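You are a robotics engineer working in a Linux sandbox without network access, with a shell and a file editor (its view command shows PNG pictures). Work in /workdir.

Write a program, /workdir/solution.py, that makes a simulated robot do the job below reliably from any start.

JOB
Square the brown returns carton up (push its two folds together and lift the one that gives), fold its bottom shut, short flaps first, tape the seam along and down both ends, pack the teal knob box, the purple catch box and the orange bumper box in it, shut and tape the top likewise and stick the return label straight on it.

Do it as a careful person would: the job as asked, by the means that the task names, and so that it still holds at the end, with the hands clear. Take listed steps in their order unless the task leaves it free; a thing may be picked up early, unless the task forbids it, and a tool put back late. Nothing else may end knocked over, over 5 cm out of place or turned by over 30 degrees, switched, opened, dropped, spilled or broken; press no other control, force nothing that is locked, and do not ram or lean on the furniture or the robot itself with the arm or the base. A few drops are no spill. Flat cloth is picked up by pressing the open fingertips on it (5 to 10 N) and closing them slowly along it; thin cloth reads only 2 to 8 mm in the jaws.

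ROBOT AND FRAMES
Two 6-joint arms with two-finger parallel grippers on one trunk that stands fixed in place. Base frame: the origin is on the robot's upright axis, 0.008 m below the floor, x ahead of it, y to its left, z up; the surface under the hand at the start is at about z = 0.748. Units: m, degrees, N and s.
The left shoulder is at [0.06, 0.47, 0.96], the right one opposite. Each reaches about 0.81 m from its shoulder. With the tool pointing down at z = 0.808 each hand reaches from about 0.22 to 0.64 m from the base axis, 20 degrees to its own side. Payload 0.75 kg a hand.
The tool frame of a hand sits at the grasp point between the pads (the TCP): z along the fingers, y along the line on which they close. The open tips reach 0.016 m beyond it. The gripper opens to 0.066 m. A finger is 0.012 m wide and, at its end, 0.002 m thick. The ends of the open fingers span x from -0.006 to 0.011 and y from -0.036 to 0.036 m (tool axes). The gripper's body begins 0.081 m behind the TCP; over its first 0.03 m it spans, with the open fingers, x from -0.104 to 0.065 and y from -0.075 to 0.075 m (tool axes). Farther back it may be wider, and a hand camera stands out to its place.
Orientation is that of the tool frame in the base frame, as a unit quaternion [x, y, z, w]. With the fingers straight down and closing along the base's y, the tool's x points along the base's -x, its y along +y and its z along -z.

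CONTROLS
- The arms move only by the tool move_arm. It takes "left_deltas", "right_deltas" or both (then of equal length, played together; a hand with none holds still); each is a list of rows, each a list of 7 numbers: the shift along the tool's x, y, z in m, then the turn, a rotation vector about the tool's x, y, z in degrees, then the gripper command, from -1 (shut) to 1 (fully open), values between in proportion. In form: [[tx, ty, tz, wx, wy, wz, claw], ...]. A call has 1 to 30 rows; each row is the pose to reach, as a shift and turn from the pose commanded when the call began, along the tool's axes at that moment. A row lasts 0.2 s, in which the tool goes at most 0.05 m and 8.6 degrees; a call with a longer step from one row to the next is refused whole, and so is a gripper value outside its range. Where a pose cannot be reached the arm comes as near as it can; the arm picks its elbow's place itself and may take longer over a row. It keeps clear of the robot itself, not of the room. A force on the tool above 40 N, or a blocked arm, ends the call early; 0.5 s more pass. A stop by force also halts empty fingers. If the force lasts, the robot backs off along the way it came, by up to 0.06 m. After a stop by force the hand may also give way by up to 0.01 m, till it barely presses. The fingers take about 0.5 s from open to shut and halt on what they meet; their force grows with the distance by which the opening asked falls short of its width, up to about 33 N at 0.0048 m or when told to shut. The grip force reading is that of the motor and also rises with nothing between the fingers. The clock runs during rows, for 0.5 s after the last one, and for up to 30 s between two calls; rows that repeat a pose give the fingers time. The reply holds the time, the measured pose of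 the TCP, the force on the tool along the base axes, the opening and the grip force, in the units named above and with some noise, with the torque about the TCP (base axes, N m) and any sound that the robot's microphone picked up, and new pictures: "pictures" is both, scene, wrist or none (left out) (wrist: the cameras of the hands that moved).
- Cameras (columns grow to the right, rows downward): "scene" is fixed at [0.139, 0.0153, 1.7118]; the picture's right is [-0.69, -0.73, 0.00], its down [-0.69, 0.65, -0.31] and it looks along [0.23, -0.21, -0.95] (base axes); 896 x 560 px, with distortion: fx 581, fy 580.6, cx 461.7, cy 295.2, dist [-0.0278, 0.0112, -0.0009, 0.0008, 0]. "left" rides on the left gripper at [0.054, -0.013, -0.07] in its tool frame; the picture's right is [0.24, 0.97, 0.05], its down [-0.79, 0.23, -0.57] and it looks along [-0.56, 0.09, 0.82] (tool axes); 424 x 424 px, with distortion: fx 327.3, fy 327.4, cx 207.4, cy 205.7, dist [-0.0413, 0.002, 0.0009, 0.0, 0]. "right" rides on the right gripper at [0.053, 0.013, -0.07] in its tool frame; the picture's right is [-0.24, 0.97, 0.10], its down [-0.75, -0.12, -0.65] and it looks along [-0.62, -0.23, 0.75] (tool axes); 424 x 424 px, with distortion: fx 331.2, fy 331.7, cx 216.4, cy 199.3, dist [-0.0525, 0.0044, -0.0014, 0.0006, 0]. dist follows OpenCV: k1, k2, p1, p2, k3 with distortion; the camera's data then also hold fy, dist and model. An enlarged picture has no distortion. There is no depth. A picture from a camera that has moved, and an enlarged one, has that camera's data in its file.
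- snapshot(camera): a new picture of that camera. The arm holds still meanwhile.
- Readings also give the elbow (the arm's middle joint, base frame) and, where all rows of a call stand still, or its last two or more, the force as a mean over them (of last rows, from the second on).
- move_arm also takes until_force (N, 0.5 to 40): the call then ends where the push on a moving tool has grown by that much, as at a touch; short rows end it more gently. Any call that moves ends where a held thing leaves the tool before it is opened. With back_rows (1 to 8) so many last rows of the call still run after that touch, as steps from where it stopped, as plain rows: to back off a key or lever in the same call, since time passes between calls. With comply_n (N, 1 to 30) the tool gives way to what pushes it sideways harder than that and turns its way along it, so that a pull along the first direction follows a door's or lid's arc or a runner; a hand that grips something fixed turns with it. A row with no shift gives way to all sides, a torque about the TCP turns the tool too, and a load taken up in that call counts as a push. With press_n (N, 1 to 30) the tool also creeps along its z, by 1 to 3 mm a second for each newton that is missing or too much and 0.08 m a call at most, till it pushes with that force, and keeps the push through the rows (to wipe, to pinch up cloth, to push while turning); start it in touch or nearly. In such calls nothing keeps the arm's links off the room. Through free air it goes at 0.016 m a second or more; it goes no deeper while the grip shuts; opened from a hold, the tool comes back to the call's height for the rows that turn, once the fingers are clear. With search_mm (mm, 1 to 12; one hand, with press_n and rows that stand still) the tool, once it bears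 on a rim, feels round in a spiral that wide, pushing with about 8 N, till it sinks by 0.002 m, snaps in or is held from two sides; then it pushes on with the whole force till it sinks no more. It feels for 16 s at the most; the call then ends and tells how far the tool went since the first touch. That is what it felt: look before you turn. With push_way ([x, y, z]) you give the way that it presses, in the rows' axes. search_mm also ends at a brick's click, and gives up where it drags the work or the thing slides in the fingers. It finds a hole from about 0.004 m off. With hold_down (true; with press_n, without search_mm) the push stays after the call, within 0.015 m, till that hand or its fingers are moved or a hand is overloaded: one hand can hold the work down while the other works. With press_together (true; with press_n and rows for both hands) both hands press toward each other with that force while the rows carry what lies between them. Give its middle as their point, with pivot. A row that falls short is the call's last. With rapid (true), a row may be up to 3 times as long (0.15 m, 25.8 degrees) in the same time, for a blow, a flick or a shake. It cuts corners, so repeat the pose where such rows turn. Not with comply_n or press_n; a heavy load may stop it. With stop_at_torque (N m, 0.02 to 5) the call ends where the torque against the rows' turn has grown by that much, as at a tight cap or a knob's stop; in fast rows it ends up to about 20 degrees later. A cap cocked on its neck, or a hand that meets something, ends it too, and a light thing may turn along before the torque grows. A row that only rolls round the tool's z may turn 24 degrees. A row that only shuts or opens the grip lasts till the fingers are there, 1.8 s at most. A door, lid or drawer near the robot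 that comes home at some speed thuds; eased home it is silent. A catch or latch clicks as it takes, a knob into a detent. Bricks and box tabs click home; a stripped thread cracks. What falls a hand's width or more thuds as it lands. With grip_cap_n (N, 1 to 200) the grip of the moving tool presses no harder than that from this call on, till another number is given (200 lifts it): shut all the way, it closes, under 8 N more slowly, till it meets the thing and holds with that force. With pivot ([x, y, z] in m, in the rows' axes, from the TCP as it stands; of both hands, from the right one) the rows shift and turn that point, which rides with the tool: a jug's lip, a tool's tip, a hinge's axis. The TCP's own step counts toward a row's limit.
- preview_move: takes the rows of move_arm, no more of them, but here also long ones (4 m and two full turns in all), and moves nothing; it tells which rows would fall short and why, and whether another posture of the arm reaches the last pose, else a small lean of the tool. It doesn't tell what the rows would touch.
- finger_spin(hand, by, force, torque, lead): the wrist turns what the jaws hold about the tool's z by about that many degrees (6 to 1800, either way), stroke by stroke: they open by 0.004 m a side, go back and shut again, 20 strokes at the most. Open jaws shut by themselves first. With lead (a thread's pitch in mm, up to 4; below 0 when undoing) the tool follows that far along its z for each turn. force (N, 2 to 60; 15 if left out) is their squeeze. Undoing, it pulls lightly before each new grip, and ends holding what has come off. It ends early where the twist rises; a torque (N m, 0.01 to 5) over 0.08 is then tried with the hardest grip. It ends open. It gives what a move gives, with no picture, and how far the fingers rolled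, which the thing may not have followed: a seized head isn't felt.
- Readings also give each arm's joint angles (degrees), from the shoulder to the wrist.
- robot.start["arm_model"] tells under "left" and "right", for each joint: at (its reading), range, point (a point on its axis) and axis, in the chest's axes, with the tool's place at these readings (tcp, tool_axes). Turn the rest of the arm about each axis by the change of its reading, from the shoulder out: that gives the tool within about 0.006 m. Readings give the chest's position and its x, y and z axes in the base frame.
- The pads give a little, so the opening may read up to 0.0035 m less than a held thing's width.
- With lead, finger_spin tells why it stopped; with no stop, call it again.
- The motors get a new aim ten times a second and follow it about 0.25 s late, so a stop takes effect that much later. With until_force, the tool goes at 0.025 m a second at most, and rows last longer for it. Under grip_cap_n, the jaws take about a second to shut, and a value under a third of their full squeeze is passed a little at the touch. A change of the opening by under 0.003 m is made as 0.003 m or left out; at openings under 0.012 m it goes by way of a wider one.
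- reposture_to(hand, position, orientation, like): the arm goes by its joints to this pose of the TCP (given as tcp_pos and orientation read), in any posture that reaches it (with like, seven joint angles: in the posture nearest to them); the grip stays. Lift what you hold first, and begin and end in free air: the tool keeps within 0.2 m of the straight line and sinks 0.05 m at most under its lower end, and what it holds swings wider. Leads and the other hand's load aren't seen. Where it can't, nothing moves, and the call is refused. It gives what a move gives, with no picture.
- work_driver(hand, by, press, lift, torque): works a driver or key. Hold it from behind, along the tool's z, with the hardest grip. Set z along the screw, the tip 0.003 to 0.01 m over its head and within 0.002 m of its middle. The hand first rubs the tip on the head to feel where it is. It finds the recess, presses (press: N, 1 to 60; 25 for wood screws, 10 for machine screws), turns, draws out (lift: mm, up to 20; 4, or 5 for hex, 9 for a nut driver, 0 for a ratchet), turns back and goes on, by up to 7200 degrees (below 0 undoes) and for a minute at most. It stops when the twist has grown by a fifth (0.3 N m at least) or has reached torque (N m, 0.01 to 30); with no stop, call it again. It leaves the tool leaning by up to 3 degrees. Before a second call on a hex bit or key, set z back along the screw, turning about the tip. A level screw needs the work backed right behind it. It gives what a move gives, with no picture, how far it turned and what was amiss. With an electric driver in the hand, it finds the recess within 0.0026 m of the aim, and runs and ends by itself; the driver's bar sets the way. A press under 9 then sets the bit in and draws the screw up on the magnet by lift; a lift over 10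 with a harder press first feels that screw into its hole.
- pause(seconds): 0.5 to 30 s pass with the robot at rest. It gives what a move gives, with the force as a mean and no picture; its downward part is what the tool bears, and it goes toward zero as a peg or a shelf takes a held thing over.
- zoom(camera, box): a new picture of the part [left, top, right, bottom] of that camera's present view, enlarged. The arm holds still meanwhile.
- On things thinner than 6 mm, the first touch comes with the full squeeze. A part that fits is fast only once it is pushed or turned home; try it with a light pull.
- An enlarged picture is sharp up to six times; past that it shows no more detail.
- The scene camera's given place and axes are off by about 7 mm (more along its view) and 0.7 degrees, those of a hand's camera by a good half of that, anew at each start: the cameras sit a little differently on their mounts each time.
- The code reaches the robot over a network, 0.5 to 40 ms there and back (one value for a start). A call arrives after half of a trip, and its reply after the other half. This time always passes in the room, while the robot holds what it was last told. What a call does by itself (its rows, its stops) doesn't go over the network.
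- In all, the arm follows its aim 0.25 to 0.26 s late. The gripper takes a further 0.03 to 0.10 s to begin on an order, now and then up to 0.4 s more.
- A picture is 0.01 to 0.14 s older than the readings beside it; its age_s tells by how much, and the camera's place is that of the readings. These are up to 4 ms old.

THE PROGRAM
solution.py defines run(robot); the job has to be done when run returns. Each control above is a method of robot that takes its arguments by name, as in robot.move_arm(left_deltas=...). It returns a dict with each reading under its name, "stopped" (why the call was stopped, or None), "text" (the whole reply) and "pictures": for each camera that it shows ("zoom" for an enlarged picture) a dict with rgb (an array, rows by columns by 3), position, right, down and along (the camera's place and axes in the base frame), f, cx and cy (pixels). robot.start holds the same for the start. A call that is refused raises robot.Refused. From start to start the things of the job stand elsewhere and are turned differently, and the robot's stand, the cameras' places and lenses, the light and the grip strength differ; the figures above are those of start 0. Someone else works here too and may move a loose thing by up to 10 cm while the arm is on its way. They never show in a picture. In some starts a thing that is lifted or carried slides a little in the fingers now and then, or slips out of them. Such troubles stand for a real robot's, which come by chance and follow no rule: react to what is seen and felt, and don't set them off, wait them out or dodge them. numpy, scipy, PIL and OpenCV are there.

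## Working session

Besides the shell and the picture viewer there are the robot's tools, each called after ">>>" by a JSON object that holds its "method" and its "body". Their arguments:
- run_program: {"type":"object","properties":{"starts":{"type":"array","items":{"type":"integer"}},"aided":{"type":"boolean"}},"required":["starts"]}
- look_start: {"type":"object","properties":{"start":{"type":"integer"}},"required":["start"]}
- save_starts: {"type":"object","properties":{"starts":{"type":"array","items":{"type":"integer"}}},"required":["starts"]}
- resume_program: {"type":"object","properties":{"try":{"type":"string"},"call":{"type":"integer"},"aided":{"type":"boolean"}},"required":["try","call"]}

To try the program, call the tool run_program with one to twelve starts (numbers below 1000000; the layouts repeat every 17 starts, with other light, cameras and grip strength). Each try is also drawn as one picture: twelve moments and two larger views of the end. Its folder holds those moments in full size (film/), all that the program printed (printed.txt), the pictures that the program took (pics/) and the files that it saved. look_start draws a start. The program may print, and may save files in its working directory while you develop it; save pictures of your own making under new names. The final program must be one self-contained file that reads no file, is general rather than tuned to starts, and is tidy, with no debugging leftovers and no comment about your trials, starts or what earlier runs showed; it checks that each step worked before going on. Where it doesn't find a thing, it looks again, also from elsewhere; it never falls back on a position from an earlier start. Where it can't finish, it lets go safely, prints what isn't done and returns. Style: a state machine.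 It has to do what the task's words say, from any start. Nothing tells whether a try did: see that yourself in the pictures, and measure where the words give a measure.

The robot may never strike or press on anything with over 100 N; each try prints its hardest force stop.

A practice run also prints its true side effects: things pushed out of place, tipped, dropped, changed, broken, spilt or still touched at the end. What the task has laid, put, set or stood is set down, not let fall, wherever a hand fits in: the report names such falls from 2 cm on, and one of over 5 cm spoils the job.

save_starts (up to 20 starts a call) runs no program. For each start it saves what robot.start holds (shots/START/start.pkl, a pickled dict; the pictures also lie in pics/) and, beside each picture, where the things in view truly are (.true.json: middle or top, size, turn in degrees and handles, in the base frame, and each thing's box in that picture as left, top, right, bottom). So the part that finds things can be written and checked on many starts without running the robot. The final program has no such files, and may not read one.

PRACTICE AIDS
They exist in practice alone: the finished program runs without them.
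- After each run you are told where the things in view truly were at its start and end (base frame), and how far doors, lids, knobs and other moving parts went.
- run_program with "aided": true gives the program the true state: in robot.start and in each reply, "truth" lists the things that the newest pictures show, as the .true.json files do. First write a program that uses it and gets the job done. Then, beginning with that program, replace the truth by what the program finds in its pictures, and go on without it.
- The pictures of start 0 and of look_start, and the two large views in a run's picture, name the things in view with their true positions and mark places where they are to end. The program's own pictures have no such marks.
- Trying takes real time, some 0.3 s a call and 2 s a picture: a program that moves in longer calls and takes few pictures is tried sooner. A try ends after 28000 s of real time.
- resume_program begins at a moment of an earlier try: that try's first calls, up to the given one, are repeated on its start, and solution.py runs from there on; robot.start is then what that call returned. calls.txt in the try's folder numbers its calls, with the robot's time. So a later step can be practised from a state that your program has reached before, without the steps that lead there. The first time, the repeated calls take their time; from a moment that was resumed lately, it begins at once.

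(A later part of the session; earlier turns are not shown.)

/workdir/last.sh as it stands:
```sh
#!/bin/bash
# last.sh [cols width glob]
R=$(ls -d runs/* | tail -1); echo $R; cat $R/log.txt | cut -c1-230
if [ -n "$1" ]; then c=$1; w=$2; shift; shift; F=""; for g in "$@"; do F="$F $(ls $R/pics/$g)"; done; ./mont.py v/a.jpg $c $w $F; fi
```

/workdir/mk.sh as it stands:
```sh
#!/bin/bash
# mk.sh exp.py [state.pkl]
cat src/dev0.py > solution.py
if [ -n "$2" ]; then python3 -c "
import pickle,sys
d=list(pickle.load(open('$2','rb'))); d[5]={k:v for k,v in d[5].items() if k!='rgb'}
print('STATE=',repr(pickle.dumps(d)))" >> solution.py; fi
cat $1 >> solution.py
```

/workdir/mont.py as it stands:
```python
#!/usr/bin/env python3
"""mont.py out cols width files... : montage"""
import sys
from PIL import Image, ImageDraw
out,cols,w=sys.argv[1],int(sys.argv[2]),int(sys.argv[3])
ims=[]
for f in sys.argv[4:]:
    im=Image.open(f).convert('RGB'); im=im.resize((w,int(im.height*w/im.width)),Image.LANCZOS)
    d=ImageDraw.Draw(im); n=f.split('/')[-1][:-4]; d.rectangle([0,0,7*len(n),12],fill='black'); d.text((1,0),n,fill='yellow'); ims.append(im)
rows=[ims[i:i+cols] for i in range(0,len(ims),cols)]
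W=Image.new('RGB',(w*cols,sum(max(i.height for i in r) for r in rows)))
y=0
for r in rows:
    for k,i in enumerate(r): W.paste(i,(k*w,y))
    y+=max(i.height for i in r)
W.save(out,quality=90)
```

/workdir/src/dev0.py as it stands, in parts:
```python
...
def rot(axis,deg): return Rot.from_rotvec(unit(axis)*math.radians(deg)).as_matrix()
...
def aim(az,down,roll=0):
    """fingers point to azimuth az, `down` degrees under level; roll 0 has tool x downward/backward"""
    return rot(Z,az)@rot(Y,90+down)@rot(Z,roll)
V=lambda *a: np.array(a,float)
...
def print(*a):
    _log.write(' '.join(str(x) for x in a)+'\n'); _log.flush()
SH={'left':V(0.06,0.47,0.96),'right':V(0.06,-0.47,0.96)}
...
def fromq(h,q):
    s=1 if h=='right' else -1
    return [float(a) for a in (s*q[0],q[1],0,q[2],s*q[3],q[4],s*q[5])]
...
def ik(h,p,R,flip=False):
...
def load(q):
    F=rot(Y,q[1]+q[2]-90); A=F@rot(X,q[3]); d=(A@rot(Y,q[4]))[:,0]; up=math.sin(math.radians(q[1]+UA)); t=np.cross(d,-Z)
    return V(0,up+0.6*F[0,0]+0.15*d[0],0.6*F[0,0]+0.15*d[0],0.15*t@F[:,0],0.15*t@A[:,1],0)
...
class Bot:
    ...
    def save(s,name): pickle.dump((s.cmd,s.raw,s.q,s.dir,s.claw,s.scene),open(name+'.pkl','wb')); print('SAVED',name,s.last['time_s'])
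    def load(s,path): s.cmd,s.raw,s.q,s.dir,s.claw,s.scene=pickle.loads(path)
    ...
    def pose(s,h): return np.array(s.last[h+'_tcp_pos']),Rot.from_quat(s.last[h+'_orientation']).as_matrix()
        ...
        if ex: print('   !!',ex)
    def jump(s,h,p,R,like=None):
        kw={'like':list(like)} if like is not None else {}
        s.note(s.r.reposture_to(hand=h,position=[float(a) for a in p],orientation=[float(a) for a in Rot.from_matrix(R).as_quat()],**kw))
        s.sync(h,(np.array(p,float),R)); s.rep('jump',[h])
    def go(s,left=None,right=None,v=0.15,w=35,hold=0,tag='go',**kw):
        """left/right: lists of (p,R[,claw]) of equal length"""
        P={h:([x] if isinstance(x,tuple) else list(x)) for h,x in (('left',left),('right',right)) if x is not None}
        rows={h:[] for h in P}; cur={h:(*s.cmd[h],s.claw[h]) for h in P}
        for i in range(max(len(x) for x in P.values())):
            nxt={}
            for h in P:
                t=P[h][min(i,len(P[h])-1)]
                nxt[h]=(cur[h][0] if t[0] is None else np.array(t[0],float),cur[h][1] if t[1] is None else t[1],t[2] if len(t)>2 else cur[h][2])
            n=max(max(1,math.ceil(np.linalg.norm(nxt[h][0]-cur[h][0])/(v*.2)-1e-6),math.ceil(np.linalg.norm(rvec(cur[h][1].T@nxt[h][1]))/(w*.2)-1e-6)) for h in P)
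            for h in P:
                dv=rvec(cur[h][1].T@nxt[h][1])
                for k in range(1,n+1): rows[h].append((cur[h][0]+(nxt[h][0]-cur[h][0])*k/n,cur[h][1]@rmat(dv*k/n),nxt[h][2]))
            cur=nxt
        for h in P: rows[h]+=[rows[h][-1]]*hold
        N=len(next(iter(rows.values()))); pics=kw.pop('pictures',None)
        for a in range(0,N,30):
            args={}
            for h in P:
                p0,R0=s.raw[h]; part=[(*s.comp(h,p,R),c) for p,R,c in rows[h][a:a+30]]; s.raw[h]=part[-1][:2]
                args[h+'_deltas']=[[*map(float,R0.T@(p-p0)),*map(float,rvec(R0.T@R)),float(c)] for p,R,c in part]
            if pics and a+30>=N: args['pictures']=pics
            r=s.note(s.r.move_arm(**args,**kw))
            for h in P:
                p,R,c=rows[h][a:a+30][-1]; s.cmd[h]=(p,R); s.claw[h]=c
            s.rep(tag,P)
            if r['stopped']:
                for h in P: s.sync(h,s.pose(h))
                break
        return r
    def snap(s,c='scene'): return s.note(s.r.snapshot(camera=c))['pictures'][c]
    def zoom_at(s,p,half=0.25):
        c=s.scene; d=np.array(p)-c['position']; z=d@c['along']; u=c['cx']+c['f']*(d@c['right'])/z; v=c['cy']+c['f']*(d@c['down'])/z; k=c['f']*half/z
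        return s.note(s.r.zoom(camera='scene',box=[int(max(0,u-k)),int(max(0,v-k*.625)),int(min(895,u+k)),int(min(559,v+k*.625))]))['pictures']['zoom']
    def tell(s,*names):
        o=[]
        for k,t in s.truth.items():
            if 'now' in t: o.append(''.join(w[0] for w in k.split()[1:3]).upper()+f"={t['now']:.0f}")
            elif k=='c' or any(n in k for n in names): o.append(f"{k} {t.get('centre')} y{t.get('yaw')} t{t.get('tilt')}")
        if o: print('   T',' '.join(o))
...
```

View /workdir/v/a.jpg

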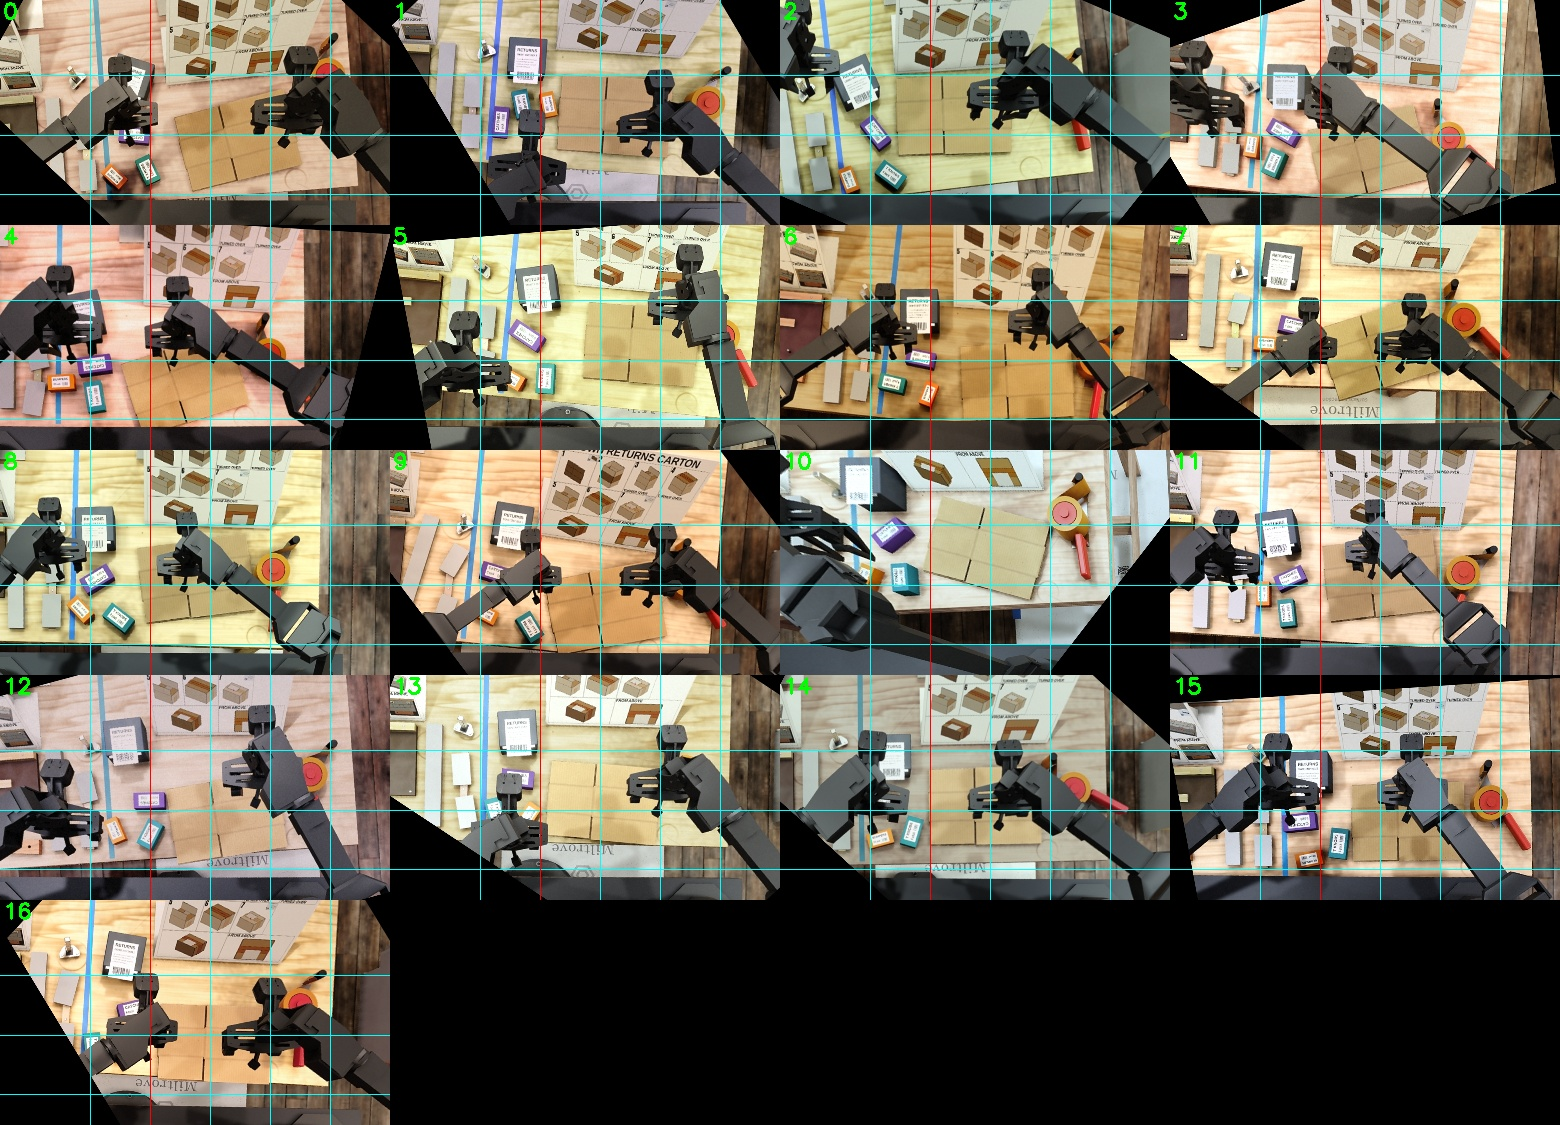

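```bash
cd /workdir; python3 - <<'E'
s=open('src/dev0.py').read()
s=s.replace("""            if r['stopped']:
""","""            if any('out of reach' in k for k in r): raise RuntimeError('short')
            if r['stopped']:
""")
s=s.replace("""        kw={'like':list(like)} if like is not None else {}""","""        kw={'like':list(like) if like is not None else fromq(h,ik(h,p,R,flip))}""").replace("def jump(s,h,p,R,like=None):","def jump(s,h,p,R,like=None,flip=False):")
s+='''
def tip(p,R,c=-1): return (p-0.016*R[:,2],R,c)
'''
open('src/dev0.py','w').write(s)
E
cat > exp/e12.py <<'E'
def run(robot):
    b=Bot(robot); b.scene=b.snap(); zt=0.743; b.quiet=True
    az=-95; u=rot(Z,az)@X; c=V(0.358,-0.102,zt+0.0035); A=c-0.11*u; B=c+0.11*u; m=c+0.07*Z
    for h in SH: b.jump(h,*b.pose(h))
    C=lambda t,r=0.15: B+r*(math.cos(math.radians(t))*u+math.sin(math.radians(t))*Z)
    RR=lambda t: aim(az+180,np.interp(t,[60,150],[50,75]),90)
    b.go(left=tip(A-0.005*u+0.003*Z,aim(az,45,-90)),right=tip(C(67,0.16)+0.02*u,RR(67)),hold=1)
    b.quiet=False
    b.go(right=[tip(C(t,0.147)-0.003*u,RR(t)) for t in (67,75,85,90)],v=0.05,hold=1); b.zoom_at(m,0.3); b.tell()
    b.go(right=tip(C(92,0.14),RR(90)),v=0.05,hold=1)
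    b.go(left=[tip(A-0.05*u+0.04*Z,aim(az,45,-90)),tip(A-0.15*u+0.17*Z,aim(az,45,-90))]); b.zoom_at(m,0.3); b.tell()
    for ts in ((100,110,120),(130,140,150),(135,120,105,95)):
        b.go(right=[tip(C(t,0.142),RR(t)) for t in ts],v=0.06,hold=2); b.zoom_at(m,0.3); b.tell()
    b.go(right=[tip(C(90,0.15),RR(90)),tip(C(85,0.16),RR(90)),tip(C(75,0.2),RR(90))],v=0.05,hold=1); b.zoom_at(m,0.3); b.tell()
    b.save('s1')
E
./mk.sh exp/e12.py
```

```text
(no output)
```

>>> {"method": "resume_program", "body": {"try": "runs/014_start2", "call": 47, "aided": true}}

```text
start 2: the program ran to its end; ended at 114 s after 17 calls; force stops 1, the hardest at 40 N; side effects: w carton right is still touched; picture: runs/022_start2/film.png
truly, at the start (base frame, m): brown returns carton middle [0.443, 0.002, 0.745], turned -88.0 degrees; teal knob box middle [0.247, 0.131, 0.761], turned -127.0 degrees; brown returns carton inside top [0.398, 0.0, 0.822], turned -88.0 degrees; purple catch box middle [0.381, 0.179, 0.76], turned -142.0 degrees; orange bumper box middle [0.232, 0.265, 0.758], turned 21.0 degrees; return label middle [0.503, 0.23, 0.818], turned -66.0 degrees; door panel middle [0.395, 0.372, 0.758], turned 7.0 degrees; brown returns carton back bottom flap middle [0.359, -0.151, 0.754], turned to 0.0 degrees (shut 90.0, open 0.0); label feeder middle [0.527, 0.24, 0.781], turned -66.0 degrees; press-in hinge middle [0.521, 0.408, 0.779], turned -41.0 degrees; brown returns carton front bottom flap middle [0.354, -0.001, 0.745], turned to 0.0 degrees (shut 90.0, open 0.0); brown returns carton back wall middle [0.448, -0.148, 0.754], turned to 178.0 degrees (shut 90.0, open 0.0); brown returns carton left bottom flap middle [0.357, 0.034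, 0.752], turned to 0.0 degrees (shut 90.0, open 0.0); door panel middle [0.252, 0.357, 0.758], turned 10.0 degrees; plain stile middle [0.342, 0.469, 0.753], turned -172.0 degrees; brown returns carton left wall middle [0.441, 0.037, 0.752], turned to 2.0 degrees (shut 90.0, open 0.0)
truly, at the end (base frame, m): teal knob box middle [0.247, 0.131, 0.761], turned -127.0 degrees; purple catch box middle [0.344, 0.28, 0.76], turned -180.0 degrees; orange bumper box middle [0.232, 0.265, 0.758], turned 21.0 degrees; return label middle [0.503, 0.23, 0.818], turned -66.0 degrees; brown returns carton right wall middle [0.336, -0.296, 0.874], turned to 99.3 degrees (shut 90.0, open 0.0); brown returns carton right top flap middle [0.421, -0.302, 0.872], turned to 0.0 degrees (shut 90.0, open 0.0); brown returns carton right bottom flap middle [0.252, -0.289, 0.876], turned to 0.0 degrees (shut 90.0, open 0.0); brown returns carton back wall middle [0.347, -0.157, 0.915], turned to 80.7 degrees (shut 90.0, open 0.0); brown returns carton back top flap middle [0.436, -0.163, 0.913], turned to 0.0 degrees (shut 90.0, open 0.0); brown returns carton back bottom flap middle [0.259, -0.15, 0.916], turned to 0.0 degrees (shut 90.0, open 0.0); brown returns carton front bottom flap middle [0.252, -0.213, 0.777], turned to 0.9 degrees (shut 90.0, open 0.0); label feeder middle [0.527, 0.24, 0.781], turned -66.0 degrees; brown returns carton left wall middle [0.351, -0.08, 0.815], turned to 99.3 degrees (shut 90.0, open 0.0); brown returns carton left top flap middle [0.436, -0.087, 0.814], turned to -0.0 degrees (shut 90.0, open 0.0); brown returns carton left bottom flap middle [0.266, -0.074, 0.817], turned to -0.0 degrees (shut 90.0, open 0.0); door panel middle [0.395, 0.372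, 0.758], turned 7.0 degrees
truly, parts that move: brown returns carton back bottom flap turns from 90 (shut) to 0 (open) degrees: 0 at the start, 0 to 0 on the way, 0 at the end; brown returns carton front bottom flap turns from 90 (shut) to 0 (open) degrees: 0 at the start, 0 to 0.9 on the way, 0.9 at the end; brown returns carton back wall turns from 90 (shut) to 0 (open) degrees: 178 at the start, 45 to 178 on the way, 80.7 at the end; brown returns carton left bottom flap turns from 90 (shut) to 0 (open) degrees: 0 at the start, 0 to 0 on the way, -0 at the end; brown returns carton left wall turns from 90 (shut) to 0 (open) degrees: 2 at the start, 2 to 135 on the way, 99.3 at the end; brown returns carton right wall turns from 90 (shut) to 0 (open) degrees: 128 at the start, 66.1 to 135 on the way, 99.3 at the end; brown returns carton right bottom flap turns from 90 (shut) to 0 (open) degrees: -0 at the start, -0 to -0 on the way, 0 at the end; brown returns carton left top flap turns from 90 (shut) to 0 (open) degrees: 0 at the start, 0 to 0 on the way, -0 at the end
```

```bash
cd /workdir; ./last.sh 3 450 '*_zoom.png'; tail -2 runs/$(ls runs | tail -1)/calls.txt
```

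```text
runs/022_start2
98.7 go r p[ 0.35  -0.215  0.912] e[2 2 5] r0.7 F[-6 -4  5] w0
   T c [0.36, -0.1, 0.745] y-94.0 t0 LW=92 RW=92 LB=-0 LT=-0 BW=88 RB=-0 RT=0 BB=0 FB=1 BT=0 FT=1
99.7 go r p[ 0.35  -0.209  0.911] e[ 2  6 11] r1.7 F[-3 -2 16] w0
101.8 go l p[0.38  0.168 0.926] e[-1  0 -2] r0.3 F[ 8 -5 -4] w0
   T c [0.361, -0.1, 0.745] y-95.0 t0 RW=94 BW=86 RB=-0 RT=0 BB=0 BT=0 LW=94 LB=-0 LT=-0 FB=1 FT=1
104.3 go r p[ 0.354 -0.138  0.891] e[0 9 7] r1.4 F[-4 -1  7] w0
   T c [0.361, -0.1, 0.745] y-95.0 t0 RW=122 RB=-0 BW=58 RT=0 BB=0 BT=0 LW=122 FB=1 FT=1 LB=-0 LT=-0
107.0 go r p[ 0.375 -0.088  0.87 ] e[16  5 37] r4.9 F[6 6 3] w0
   !! {'stopped': 'stopped in row 11 (right hand): the force on the tool passed its limit at 40 N (the readings are from after the stop); the commanded pose is now the measured one', 'stopped in row 11 (right hand)': 'the force on
   T c [0.375, -0.078, 0.745] y-96.0 t0 RW=135 BW=45 RT=0 RB=-0 BT=0 BB=0 LW=135 FT=1 FB=1 LB=-0
110.8 go r p[ 0.352 -0.208  0.908] e[ 3 -1  6] r1.4 F[ 7  5 -2] w0
   T c [0.352, -0.135, 0.747] y-94.0 t1 RW=107 RT=0 BW=73 RB=0 BT=0 BB=0 FT=1 FB=1 LW=107 LT=-0 LB=-0
113.5 go r p[ 0.342 -0.273  0.957] e[-1 -1  4] r1.1 F[ 2  1 -4] w0
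   T c [0.34, -0.22, 0.775] y-94.0 t15 RW=99 RT=0 RB=0 BW=81 BT=0 BB=0 FT=1 FB=1 LW=99
SAVED s1 113.5
63 113.5 s move_arm
64 113.5 s zoom
```

View /workdir/v/a.jpg

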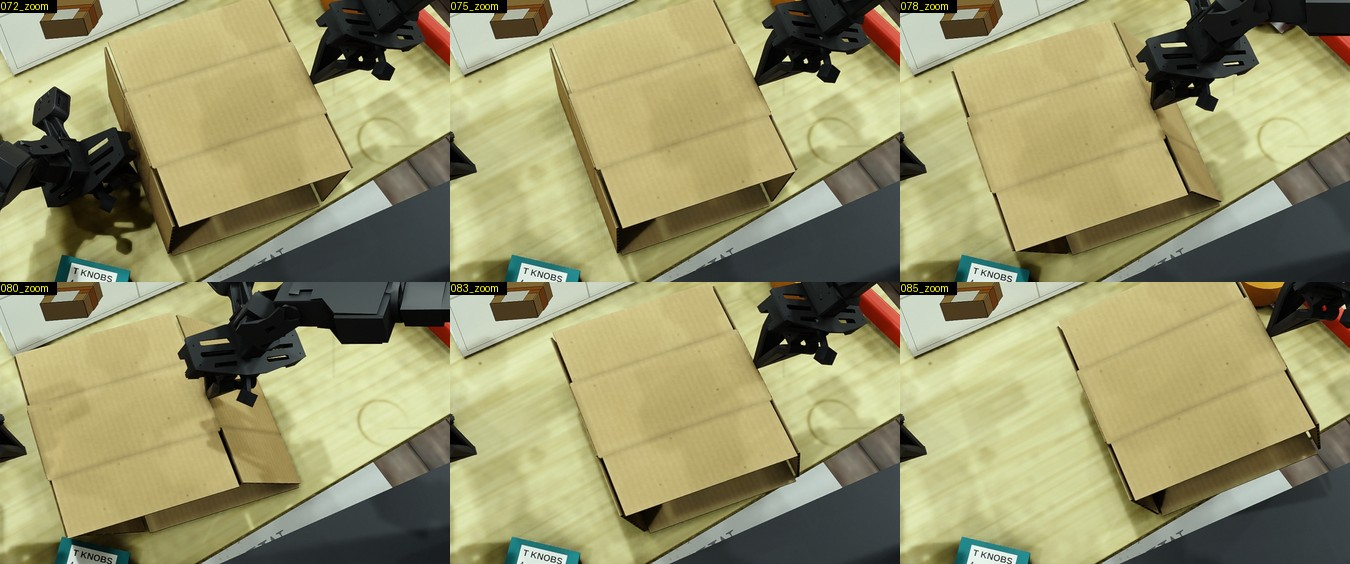

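```bash
cd /workdir; cat > exp/e12.py <<'E'
def run(robot):
    b=Bot(robot); b.scene=b.snap(); zt=0.743; b.quiet=True
    az=-95; u=rot(Z,az)@X; c=V(0.358,-0.102,zt+0.0035); m=c+0.07*Z
    for h in SH: b.jump(h,*b.pose(h))
    RR=aim(az+180,60,0); t0=67
    b.go(left=[tip(c-0.16*u+0.04*Z,aim(az,45,-90)),tip(c-0.28*u+0.15*Z,aim(az,25,0),1)],right=(b.pose('right')[0]+0.05*Z,RR,1))
    for wait in (0,20,0):
        B=c+0.11*u
        C=lambda t,dz: tip(B+0.15*(math.cos(math.radians(t))*u+math.sin(math.radians(t))*Z)-0.02*u+(0.0035+0.003+dz)*Z,RR,1)
        b.go(right=[C(t0,0.03),C(t0,0.005)])
        b.go(right=[C(t,-0.009) for t in (t0,80,90,100,110,120,130,136)],v=0.06,hold=2); b.zoom_at(m,0.3); b.tell(); print(b.last['right_force'])
        if wait: robot.pause(seconds=wait)
        b.go(right=[C(t,-0.004) for t in (120,105,90)]+[C(80,0.01),C(80,0.04)],v=0.06,hold=2); b.zoom_at(m,0.3); b.tell()
        t0=b.truth['c right wall']['now']; c[:2]=b.truth['c']['centre'][:2]
    b.save('s1')
    az=b.truth['c']['yaw']; u=rot(Z,az)@X; t=math.radians(t0); m=c+0.075*(math.cos(t)*u+math.sin(t)*Z)
    def both(m,d,pitch,roll): return dict(left=tip(m-d*u,aim(az,pitch,roll),1),right=tip(m+d*u,aim(az+180,pitch,-roll),1))
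    b.go(**both(m+0.12*Z,0.17,30,0)); b.go(**both(m,0.15,15,0)); b.quiet=False
    b.go(**both(m,0.108,15,0),v=0.05,hold=2)
    b.go(**both(m+0.09*Z,0.108,0,0),v=0.08); b.zoom_at(m,0.3); b.tell()
    b.go(**both(m+0.09*Z,0.108,0,-90),v=0.08); b.zoom_at(m,0.3); b.tell()
    m[2]=zt+0.127
    b.go(**both(m,0.108,0,-90),v=0.05,hold=2); b.go(**both(m,0.15,0,-90),v=0.05); b.zoom_at(m,0.3); b.tell(); b.save('s2')
E
./mk.sh exp/e12.py
```

```text
(no output)
```

>>> {"method": "resume_program", "body": {"try": "runs/014_start2", "call": 47, "aided": true}}

```text
start 2: the program ran to its end; ended at 170 s after 30 calls; force stops 0; side effects: w carton back is still touched; picture: runs/023_start2/film.png
truly, at the start (base frame, m): brown returns carton middle [0.443, 0.002, 0.745], turned -88.0 degrees; teal knob box middle [0.247, 0.131, 0.761], turned -127.0 degrees; brown returns carton inside top [0.398, 0.0, 0.822], turned -88.0 degrees; purple catch box middle [0.381, 0.179, 0.76], turned -142.0 degrees; orange bumper box middle [0.232, 0.265, 0.758], turned 21.0 degrees; return label middle [0.503, 0.23, 0.818], turned -66.0 degrees; door panel middle [0.395, 0.372, 0.758], turned 7.0 degrees; brown returns carton back bottom flap middle [0.359, -0.151, 0.754], turned to 0.0 degrees (shut 90.0, open 0.0); label feeder middle [0.527, 0.24, 0.781], turned -66.0 degrees; press-in hinge middle [0.521, 0.408, 0.779], turned -41.0 degrees; brown returns carton front bottom flap middle [0.354, -0.001, 0.745], turned to 0.0 degrees (shut 90.0, open 0.0); brown returns carton back wall middle [0.448, -0.148, 0.754], turned to 178.0 degrees (shut 90.0, open 0.0); brown returns carton left bottom flap middle [0.357, 0.034, 0.752], turned to 0.0 degrees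 (shut 90.0, open 0.0); door panel middle [0.252, 0.357, 0.758], turned 10.0 degrees; plain stile middle [0.342, 0.469, 0.753], turned -172.0 degrees; brown returns carton left wall middle [0.441, 0.037, 0.752], turned to 2.0 degrees (shut 90.0, open 0.0)
truly, at the end (base frame, m): brown returns carton middle [0.345, 0.002, 0.747], turned -76.0 degrees; teal knob box middle [0.239, 0.132, 0.761], turned -141.0 degrees; brown returns carton inside top [0.302, -0.01, 0.824], turned -76.0 degrees; purple catch box middle [0.344, 0.28, 0.76], turned -180.0 degrees; orange bumper box middle [0.232, 0.265, 0.758], turned 21.0 degrees; return label middle [0.503, 0.23, 0.818], turned -66.0 degrees; brown returns carton right wall middle [0.388, -0.171, 0.779], turned to 27.8 degrees (shut 90.0, open 0.0); brown returns carton back wall middle [0.377, -0.128, 0.818], turned to 152.2 degrees (shut 90.0, open 0.0); brown returns carton left wall middle [0.335, 0.045, 0.786], turned to 27.8 degrees (shut 90.0, open 0.0); brown returns carton right bottom flap middle [0.305, -0.191, 0.779], turned to -0.0 degrees (shut 90.0, open 0.0); brown returns carton back bottom flap middle [0.291, -0.149, 0.818], turned to 0.0 degrees (shut 90.0, open 0.0); brown returns carton right top flap middle [0.47, -0.15, 0.779], turned to 0.0 degrees (shut 90.0, open 0.0); brown returns carton left bottom flap middle [0.252, 0.024, 0.786], turned to 0.5 degrees (shut 90.0, open 0.0); brown returns carton back top flap middle [0.463, -0.107, 0.818], turned to 0.0 degrees (shut 90.0, open 0.0); brown returns carton left top flap middle [0.417, 0.065, 0.786], turned to -0.0 degrees (shut 90.0, open 0.0); brown returns carton front bottom flap middle [0.259, -0.019, 0.747], turned to 0.5 degrees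 (shut 90.0, open 0.0)
truly, parts that move: brown returns carton back bottom flap turns from 90 (shut) to 0 (open) degrees: 0 at the start, 0 to 0 on the way, 0 at the end; brown returns carton front bottom flap turns from 90 (shut) to 0 (open) degrees: 0 at the start, 0 to 0.9 on the way, 0.5 at the end; brown returns carton back wall turns from 90 (shut) to 0 (open) degrees: 178 at the start, 113.3 to 178 on the way, 152.2 at the end; brown returns carton left bottom flap turns from 90 (shut) to 0 (open) degrees: 0 at the start, 0 to 1.3 on the way, 0.5 at the end; brown returns carton left wall turns from 90 (shut) to 0 (open) degrees: 2 at the start, 2 to 66.7 on the way, 27.8 at the end; brown returns carton left top flap turns from 90 (shut) to 0 (open) degrees: -0 at the start, -0 to -0 on the way, -0 at the end; brown returns carton back top flap turns from 90 (shut) to 0 (open) degrees: 0 at the start, 0 to 0 on the way, 0 at the end; brown returns carton right wall turns from 90 (shut) to 0 (open) degrees: 66.7 at the start, 14.6 to 66.7 on the way, 27.8 at the end
```

```bash
cd /workdir; ./last.sh 3 450 '*_zoom.png'; tail -2 runs/$(ls runs | tail -1)/calls.txt
```

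```text
runs/023_start2
   T c [0.349, -0.013, 0.745] y-83.0 t0 BW=142 BT=0 BB=0 RW=38 RT=0 RB=-0 LW=38 FT=1 FB=1 LT=-0
[-4.7, -5.1, 3.5]
   T c [0.349, -0.013, 0.745] y-83.0 t0 BW=140 BB=0 RW=40 RB=-0 LT=-0 LW=40 BT=0 RT=0 LB=1
   T c [0.349, -0.005, 0.745] y-80.0 t0 LW=37 LT=-0 BW=143 LB=1 FT=1 FB=1 BT=0 BB=0 RW=37
[-5.6, -7.8, 1.6]
   T c [0.349, -0.006, 0.745] y-80.0 t0 BW=140 BB=0 BT=0 RW=40 LT=-0 RB=-0 LW=40 RT=0 LB=1
   T c [0.348, 0.002, 0.745] y-77.0 t0 LW=38 LT=-0 BW=142 LB=1 FT=1 FB=1 BT=0 BB=0 RW=38
[-2.6, -5.8, 2.5]
   T c [0.348, 0.002, 0.745] y-77.0 t0 BW=140 BB=0 LT=-0 BT=0 RW=40 RB=-0 LW=40 RT=0 LB=1
SAVED s1 156.9
162.0 go l p[0.335 0.069 0.798] e[ 2  2 -1] r0.2 F[-2  4  5] w66
162.0 go r p[ 0.389 -0.172  0.798] e[ 0  1 -1] r0.3 F[-2 -2  3] w66
163.7 go l p[0.335 0.069 0.884] e[ 2  2 -1] r0.3 F[ 4 -4 -8] w66
163.7 go r p[ 0.387 -0.173  0.884] e[-2  1 -1] r0.4 F[ 7  2 -8] w66
   T c [0.346, 0.002, 0.745] y-76.0 t0 BW=150 RW=30 LW=30 BB=0 BT=0 RB=-0 LT=-0 LB=0 RT=0 FT=1
166.9 go l p[0.333 0.069 0.888] e[0 1 3] r0.6 F[ 3 -3 -8] w66
166.9 go r p[ 0.388 -0.175  0.887] e[-1 -1  2] r0.6 F[ 2  1 -7] w66
   T c [0.346, 0.002, 0.745] y-76.0 t0 BW=150 RW=30 LW=30 BB=0 BT=0 RB=-0 LB=0 RT=0 LT=-0 FB=0
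168.2 go l p[0.334 0.068 0.871] e[1 1 1] r0.2 F[-3  3  6] w66
168.2 go r p[ 0.39  -0.175  0.872] e[2 0 2] r0.5 F[-6 -2  5] w66
169.8 go l p[0.322 0.106 0.872] e[-1 -2  2] r0.3 F[ 4 -3 -8] w66
169.8 go r p[ 0.398 -0.215  0.87 ] e[0 0 0] r0.3 F[-6 -1  4] w66
   T c [0.345, 0.002, 0.747] y-76.0 t1 RW=28 BW=152 LW=28 RB=-0 BB=0 RT=0 LB=0 BT=0 LT=-0 FB=0
SAVED s2 169.8
76 169.8 s move_arm
77 169.8 s zoom
```

View /workdir/v/a.jpg

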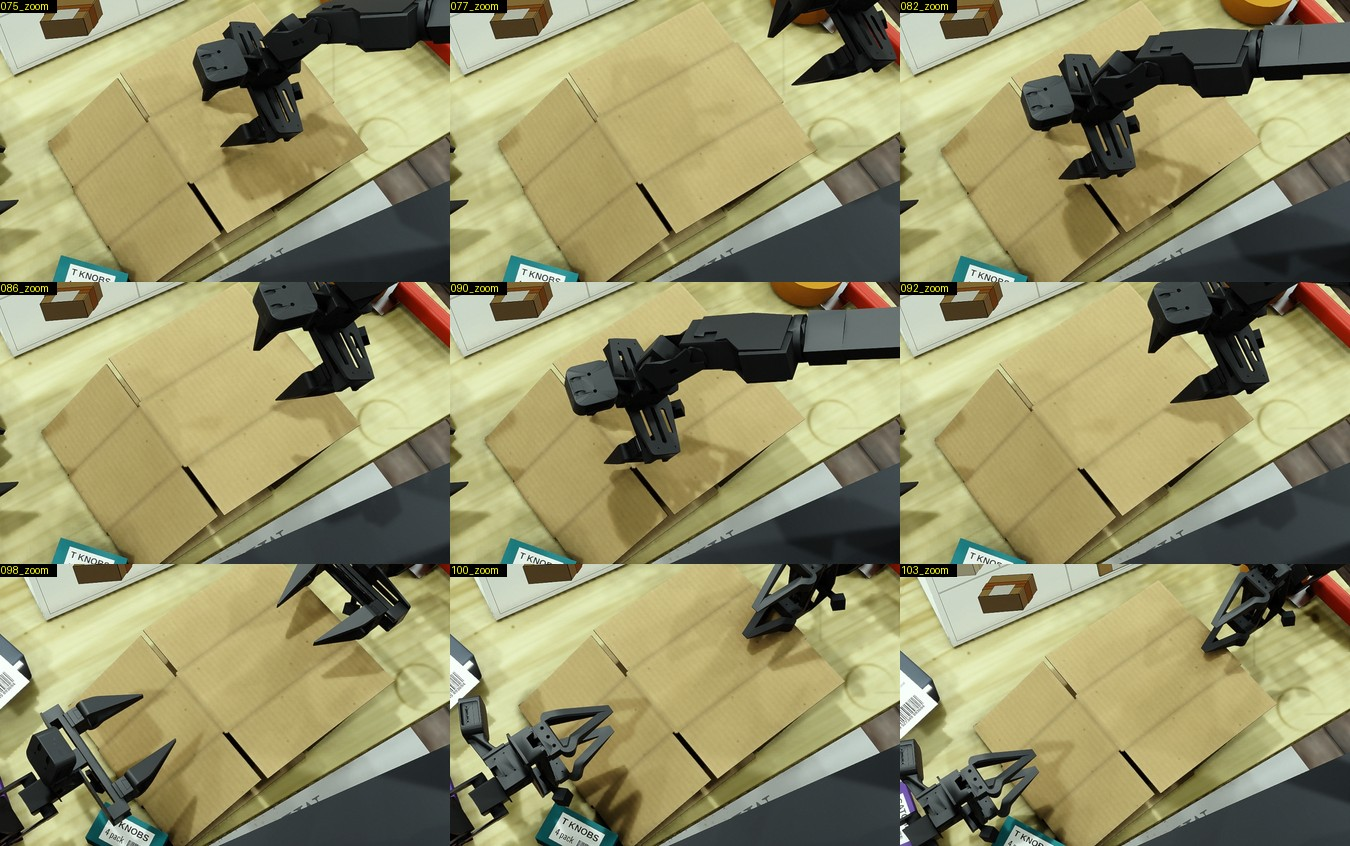

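```bash
cd /workdir; python3 - <<'E'
s=open('exp/e12.py').read()
s=s.replace("""        b.go(right=[C(t0,0.03),C(t0,0.005)])
        b.go(right=[C(t,-0.009) for t in (t0,80,90,100,110,120,130,136)]""","""        b.go(left=[tip(c-0.14*u+0.05*Z,aim(az,45,-90)),tip(c-0.115*u+0.003*Z,aim(az,45,-90))],right=[C(t0,0.03),C(t0,0.005)])
        b.go(right=[C(t,-0.009) for t in (t0+3,t0+10,88,95)],v=0.05)
        b.go(left=[tip(c-0.16*u+0.04*Z,aim(az,45,-90)),tip(c-0.28*u+0.15*Z,aim(az,45,-90))])
        b.go(right=[C(t,-0.009) for t in (100,110,120,130,137)]""")
s=s.replace("""left=[tip(c-0.16*u+0.04*Z,aim(az,45,-90)),tip(c-0.28*u+0.15*Z,aim(az,25,0),1)],right=(b.pose""","right=(b.pose").replace("(0,20,0)","(0,20)")
open('exp/e12.py','w').write(s)
E
./mk.sh exp/e12.py
```

```text
(no output)
```

>>> {"method": "resume_program", "body": {"try": "runs/014_start2", "call": 47, "aided": true}}

```text
start 2: the program ran to its end; ended at 162 s after 29 calls; force stops 0; side effects: none; picture: runs/024_start2/film.png
truly, at the start (base frame, m): brown returns carton middle [0.443, 0.002, 0.745], turned -88.0 degrees; teal knob box middle [0.247, 0.131, 0.761], turned -127.0 degrees; brown returns carton inside top [0.398, 0.0, 0.822], turned -88.0 degrees; purple catch box middle [0.381, 0.179, 0.76], turned -142.0 degrees; orange bumper box middle [0.232, 0.265, 0.758], turned 21.0 degrees; return label middle [0.503, 0.23, 0.818], turned -66.0 degrees; door panel middle [0.395, 0.372, 0.758], turned 7.0 degrees; brown returns carton back bottom flap middle [0.359, -0.151, 0.754], turned to 0.0 degrees (shut 90.0, open 0.0); label feeder middle [0.527, 0.24, 0.781], turned -66.0 degrees; press-in hinge middle [0.521, 0.408, 0.779], turned -41.0 degrees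; brown returns carton front bottom flap middle [0.354, -0.001, 0.745], turned to 0.0 degrees (shut 90.0, open 0.0); brown returns carton back wall middle [0.448, -0.148, 0.754], turned to 178.0 degrees (shut 90.0, open 0.0); brown returns carton left bottom flap middle [0.357, 0.034, 0.752], turned to 0.0 degrees (shut 90.0, open 0.0); door panel middle [0.252, 0.357, 0.758], turned 10.0 degrees; plain stile middle [0.342, 0.469, 0.753], turned -172.0 degrees; brown returns carton left wall middle [0.441, 0.037, 0.752], turned to 2.0 degrees (shut 90.0, open 0.0)
truly, at the end (base frame, m): brown returns carton middle [0.285, -0.114, 0.87], turned -99.0 degrees; teal knob box middle [0.247, 0.131, 0.761], turned -127.0 degrees; brown returns carton inside top [0.36, -0.125, 0.914], turned -99.0 degrees; purple catch box middle [0.344, 0.28, 0.76], turned -180.0 degrees; orange bumper box middle [0.232, 0.265, 0.758], turned 21.0 degrees; return label middle [0.503, 0.23, 0.818], turned -66.0 degrees; brown returns carton left wall middle [0.378, -0.014, 0.87], turned to 90.3 degrees (shut 90.0, open 0.0); brown returns carton right wall middle [0.344, -0.235, 0.87], turned to 90.3 degrees (shut 90.0, open 0.0); brown returns carton left bottom flap middle [0.378, -0.014, 0.955], turned to -0.0 degrees (shut 90.0, open 0.0); brown returns carton right bottom flap middle [0.344, -0.235, 0.955], turned to 0.0 degrees (shut 90.0, open 0.0); brown returns carton left top flap middle [0.378, -0.014, 0.785], turned to -0.0 degrees (shut 90.0, open 0.0); brown returns carton right top flap middle [0.344, -0.235, 0.785], turned to 0.0 degrees (shut 90.0, open 0.0); brown returns carton back wall middle [0.437, -0.136, 0.87], turned to 89.7 degrees (shut 90.0, open 0.0); brown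 returns carton front bottom flap middle [0.285, -0.114, 0.959], turned to 0.9 degrees (shut 90.0, open 0.0); brown returns carton front top flap middle [0.285, -0.114, 0.781], turned to 1.0 degrees (shut 90.0, open 0.0); brown returns carton back bottom flap middle [0.437, -0.136, 0.959], turned to 0.0 degrees (shut 90.0, open 0.0)
truly, parts that move: brown returns carton back bottom flap turns from 90 (shut) to 0 (open) degrees: 0 at the start, 0 to 0 on the way, 0 at the end; brown returns carton front bottom flap turns from 90 (shut) to 0 (open) degrees: 0 at the start, 0 to 0.9 on the way, 0.9 at the end; brown returns carton back wall turns from 90 (shut) to 0 (open) degrees: 178 at the start, 45 to 178 on the way, 89.7 at the end; brown returns carton left bottom flap turns from 90 (shut) to 0 (open) degrees: 0 at the start, 0 to 0 on the way, -0 at the end; brown returns carton left wall turns from 90 (shut) to 0 (open) degrees: 2 at the start, 2 to 135 on the way, 90.3 at the end; brown returns carton left top flap turns from 90 (shut) to 0 (open) degrees: -0 at the start, -0 to -0 on the way, -0 at the end; brown returns carton back top flap turns from 90 (shut) to 0 (open) degrees: 0 at the start, 0 to 0 on the way, 0 at the end; brown returns carton right wall turns from 90 (shut) to 0 (open) degrees: 66.7 at the start, 66.2 to 135 on the way, 90.3 at the end
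```

```bash
cd /workdir; ./last.sh 4 380 '*_zoom.png'; tail -2 runs/$(ls runs | tail -1)/calls.txt
```

```text
runs/024_start2
   T c [0.365, -0.1, 0.745] y-93.0 t0 BW=45 RW=135 BB=0 BT=0 RB=0 RT=0 FB=1 FT=1 LW=135 LB=-0
[-6.0, -10.1, 19.1]
   T c [0.355, -0.116, 0.745] y-94.0 t0 BW=98 RW=82 BB=0 BT=0 RB=0 RT=0 LW=82 LT=-0 LB=-0
   T c [0.366, -0.107, 0.745] y-96.0 t0 RW=135 BW=45 RB=0 RT=0 BB=0 BT=0 FB=1 LW=135 FT=1 LB=-0
[-6.8, -10.6, 18.1]
   T c [0.356, -0.124, 0.745] y-97.0 t0 BW=91 RW=89 BT=0 RT=0 BB=0 RB=0 LW=89 LB=-0 LT=-0
SAVED s1 146.3
153.3 go l p[0.382 0.007 0.825] e[11 10 -1] r1.6 F[-8 14  6] w66
153.3 go r p[ 0.346 -0.256  0.824] e[ 5 -8 -1] r1.7 F[ -4 -10   7] w66
155.0 go l p[0.382 0.007 0.908] e[11 10 -3] r1.3 F[ 8 -3 -8] w66
155.0 go r p[ 0.345 -0.255  0.91 ] e[ 5 -7 -1] r2.0 F[ 5 -6 -9] w66
   T c [0.364, -0.124, 0.834] y-98.0 t1 RW=89 LW=89 LB=-0 RB=0 RT=0 LT=-0 BW=91 FB=1 BB=0 BT=0
158.2 go l p[0.382 0.007 0.912] e[11 10  1] r1.6 F[ 7  0 -8] w66
158.2 go r p[ 0.345 -0.256  0.912] e[ 4 -8  0] r1.8 F[ 1 -4 -9] w66
   T c [0.284, -0.113, 0.909] y-97.0 t90 RW=89 LW=89 LB=-0 RB=0 RT=0 LT=-0 BW=91 FB=1 BB=0 BT=0
160.1 go l p[0.386 0.007 0.874] e[15  9  4] r1.8 F[-6 12 10] w65
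160.1 go r p[ 0.344 -0.256  0.871] e[ 4 -7  1] r1.7 F[-4 -8  8] w66
161.6 go l p[0.375 0.038 0.871] e[-1 -1  1] r0.3 F[ 8 -5 -9] w66
161.6 go r p[ 0.335 -0.289  0.871] e[-1  1  1] r0.5 F[3 0 0] w66
   T c [0.285, -0.114, 0.87] y-99.0 t90 LW=90 RW=90 LB=-0 RB=0 LT=-0 RT=0 BW=90 FB=1 FT=1 BB=0
SAVED s2 161.6
75 161.6 s move_arm
76 161.7 s zoom
```

View /workdir/v/a.jpg

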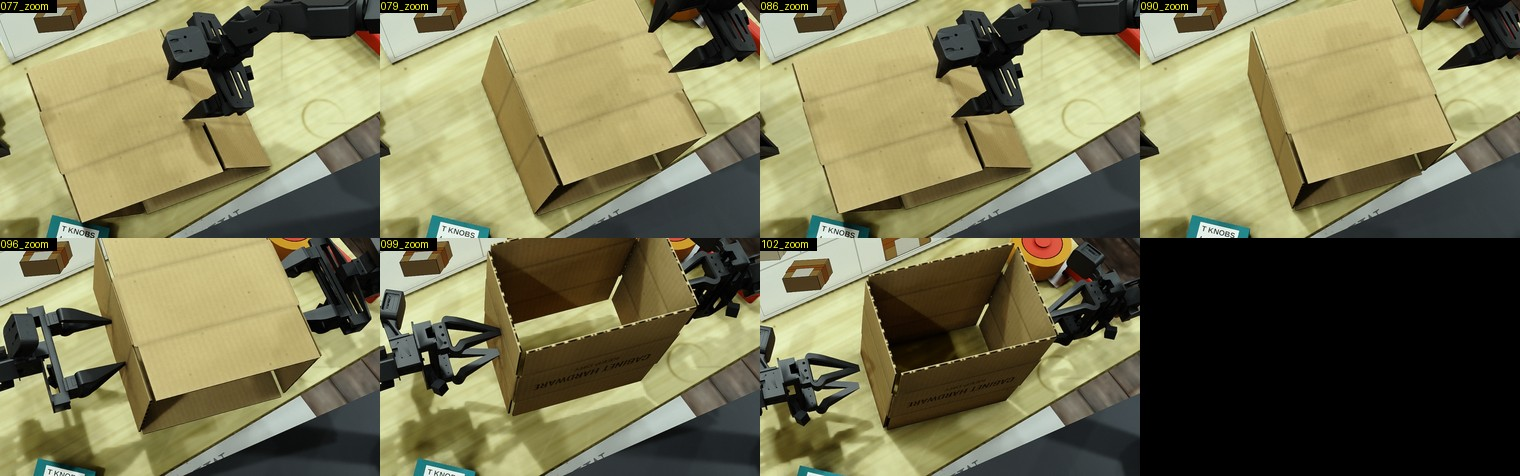

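```bash
cd /workdir
cat > exp/e13.py <<'E'
def run(robot):
    b=Bot(robot); b.load(STATE); zt=0.743; b.quiet=True
    az=-99; u=rot(Z,az)@X; m=V(0.361,-0.125,0.9175)
    def both(t,r=0.045,off=0.007,c=-0.3):
        a=math.radians(t); d=0.11-r*math.sin(a)+off*math.cos(a); z=r*math.cos(a)+off*math.sin(a); pitch=np.interp(t,[0,90,130],[25,48,58])
        return tip(m-d*u+z*Z,aim(az,pitch,0),c),tip(m+d*u+z*Z,aim(az+180,pitch,0),c)
    def sweep(ts,**k):
        P=[both(t,**k) for t in ts]; b.go(left=[p[0] for p in P],right=[p[1] for p in P],v=0.06,hold=2); b.zoom_at(m,0.25); b.tell()
    sweep([0],off=0.04); b.quiet=False
    sweep([0,20,40,60]); sweep([75,90]); 
    b.quiet=True; sweep([70,50,30,10,0]); b.quiet=False
    sweep([20,40,60,80,100,110]); sweep([120,130]); robot.pause(seconds=10)
    b.quiet=True; sweep([110,90,70,50,30]); b.save('s1')
    robot.pause(seconds=20); b.zoom_at(m,0.25); b.tell()
E
python3 - <<'E'
s=open('src/dev0.py').read()
s=s.replace("""            if 'now' in t: o.append(""","""            if 'now' in t and (abs(t['now'])<2 or 'back wall' in k): continue
            if 'now' in t: o.append(""")
open('src/dev0.py','w').write(s)
E
./mk.sh exp/e13.py runs/024_start2/s2.pkl
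```

```text
(no output)
```

>>> {"method": "resume_program", "body": {"try": "runs/024_start2", "call": 75, "aided": true}}

```text
start 2: the program ran to its end; ended at 211 s after 17 calls; force stops 0; side effects: none; picture: runs/025_start2/film.png
truly, at the start (base frame, m): brown returns carton middle [0.443, 0.002, 0.745], turned -88.0 degrees; teal knob box middle [0.247, 0.131, 0.761], turned -127.0 degrees; brown returns carton inside top [0.398, 0.0, 0.822], turned -88.0 degrees; purple catch box middle [0.381, 0.179, 0.76], turned -142.0 degrees; orange bumper box middle [0.232, 0.265, 0.758], turned 21.0 degrees; return label middle [0.503, 0.23, 0.818], turned -66.0 degrees; door panel middle [0.395, 0.372, 0.758], turned 7.0 degrees; brown returns carton back bottom flap middle [0.359, -0.151, 0.754], turned to 0.0 degrees (shut 90.0, open 0.0); label feeder middle [0.527, 0.24, 0.781], turned -66.0 degrees; press-in hinge middle [0.521, 0.408, 0.779], turned -41.0 degrees; brown returns carton front bottom flap middle [0.354, -0.001, 0.745], turned to 0.0 degrees (shut 90.0, open 0.0); brown returns carton back wall middle [0.448, -0.148, 0.754], turned to 178.0 degrees (shut 90.0, open 0.0); brown returns carton left bottom flap middle [0.357, 0.034, 0.752], turned to 0.0 degrees (shut 90.0, open 0.0); door panel middle [0.252, 0.357, 0.758], turned 10.0 degrees; plain stile middle [0.342, 0.469, 0.753], turned -172.0 degrees; brown returns carton left wall middle [0.441, 0.037, 0.752], turned to 2.0 degrees (shut 90.0, open 0.0)
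truly, at the end (base frame, m): brown returns carton middle [0.281, -0.114, 0.87], turned -97.0 degrees; teal knob box middle [0.247, 0.131, 0.761], turned -127.0 degrees; brown returns carton inside top [0.357, -0.124, 0.914], turned -97.0 degrees; purple catch box middle [0.344, 0.28, 0.76], turned -180.0 degrees; orange bumper box middle [0.232, 0.265, 0.758], turned 21.0 degrees; return label middle [0.503, 0.23, 0.818], turned -66.0 degrees; brown returns carton right bottom flap middle [0.348, -0.203, 0.932], turned to 65.3 degrees (shut 90.0, open 0.0); brown returns carton left bottom flap middle [0.365, -0.052, 0.925], turned to 77.9 degrees (shut 90.0, open 0.0); brown returns carton left wall middle [0.371, -0.016, 0.87], turned to 87.8 degrees (shut 90.0, open 0.0); brown returns carton right wall middle [0.343, -0.237, 0.87], turned to 87.8 degrees (shut 90.0, open 0.0); brown returns carton back bottom flap middle [0.432, -0.139, 0.959], turned to 1.2 degrees (shut 90.0, open 0.0); brown returns carton front bottom flap middle [0.281, -0.114, 0.959], turned to 0.5 degrees (shut 90.0, open 0.0); brown returns carton back wall middle [0.432, -0.139, 0.87], turned to 92.2 degrees (shut 90.0, open 0.0); brown returns carton left top flap middle [0.371, -0.016, 0.785], turned to -0.0 degrees (shut 90.0, open 0.0); brown returns carton right top flap middle [0.342, -0.237, 0.785], turned to 0.0 degrees (shut 90.0, open 0.0); brown returns carton back top flap middle [0.431, -0.139, 0.781], turned to 2.1 degrees (shut 90.0, open 0.0)
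truly, parts that move: brown returns carton back bottom flap turns from 90 (shut) to 0 (open) degrees: 0 at the start, -3.5 to 1.2 on the way, 1.2 at the end; brown returns carton front bottom flap turns from 90 (shut) to 0 (open) degrees: 0 at the start, 0 to 0.9 on the way, 0.5 at the end; brown returns carton back wall turns from 90 (shut) to 0 (open) degrees: 178 at the start, 45 to 178 on the way, 92.2 at the end; brown returns carton left bottom flap turns from 90 (shut) to 0 (open) degrees: 0 at the start, 0 to 129.6 on the way, 77.9 at the end; brown returns carton left wall turns from 90 (shut) to 0 (open) degrees: 2 at the start, 2 to 135 on the way, 87.8 at the end; brown returns carton left top flap turns from 90 (shut) to 0 (open) degrees: -0 at the start, -0 to -0 on the way, -0 at the end; brown returns carton back top flap turns from 90 (shut) to 0 (open) degrees: 0 at the start, -0.8 to 5 on the way, 2.1 at the end; brown returns carton right wall turns from 90 (shut) to 0 (open) degrees: 66.7 at the start, 66.2 to 135 on the way, 87.8 at the end
```

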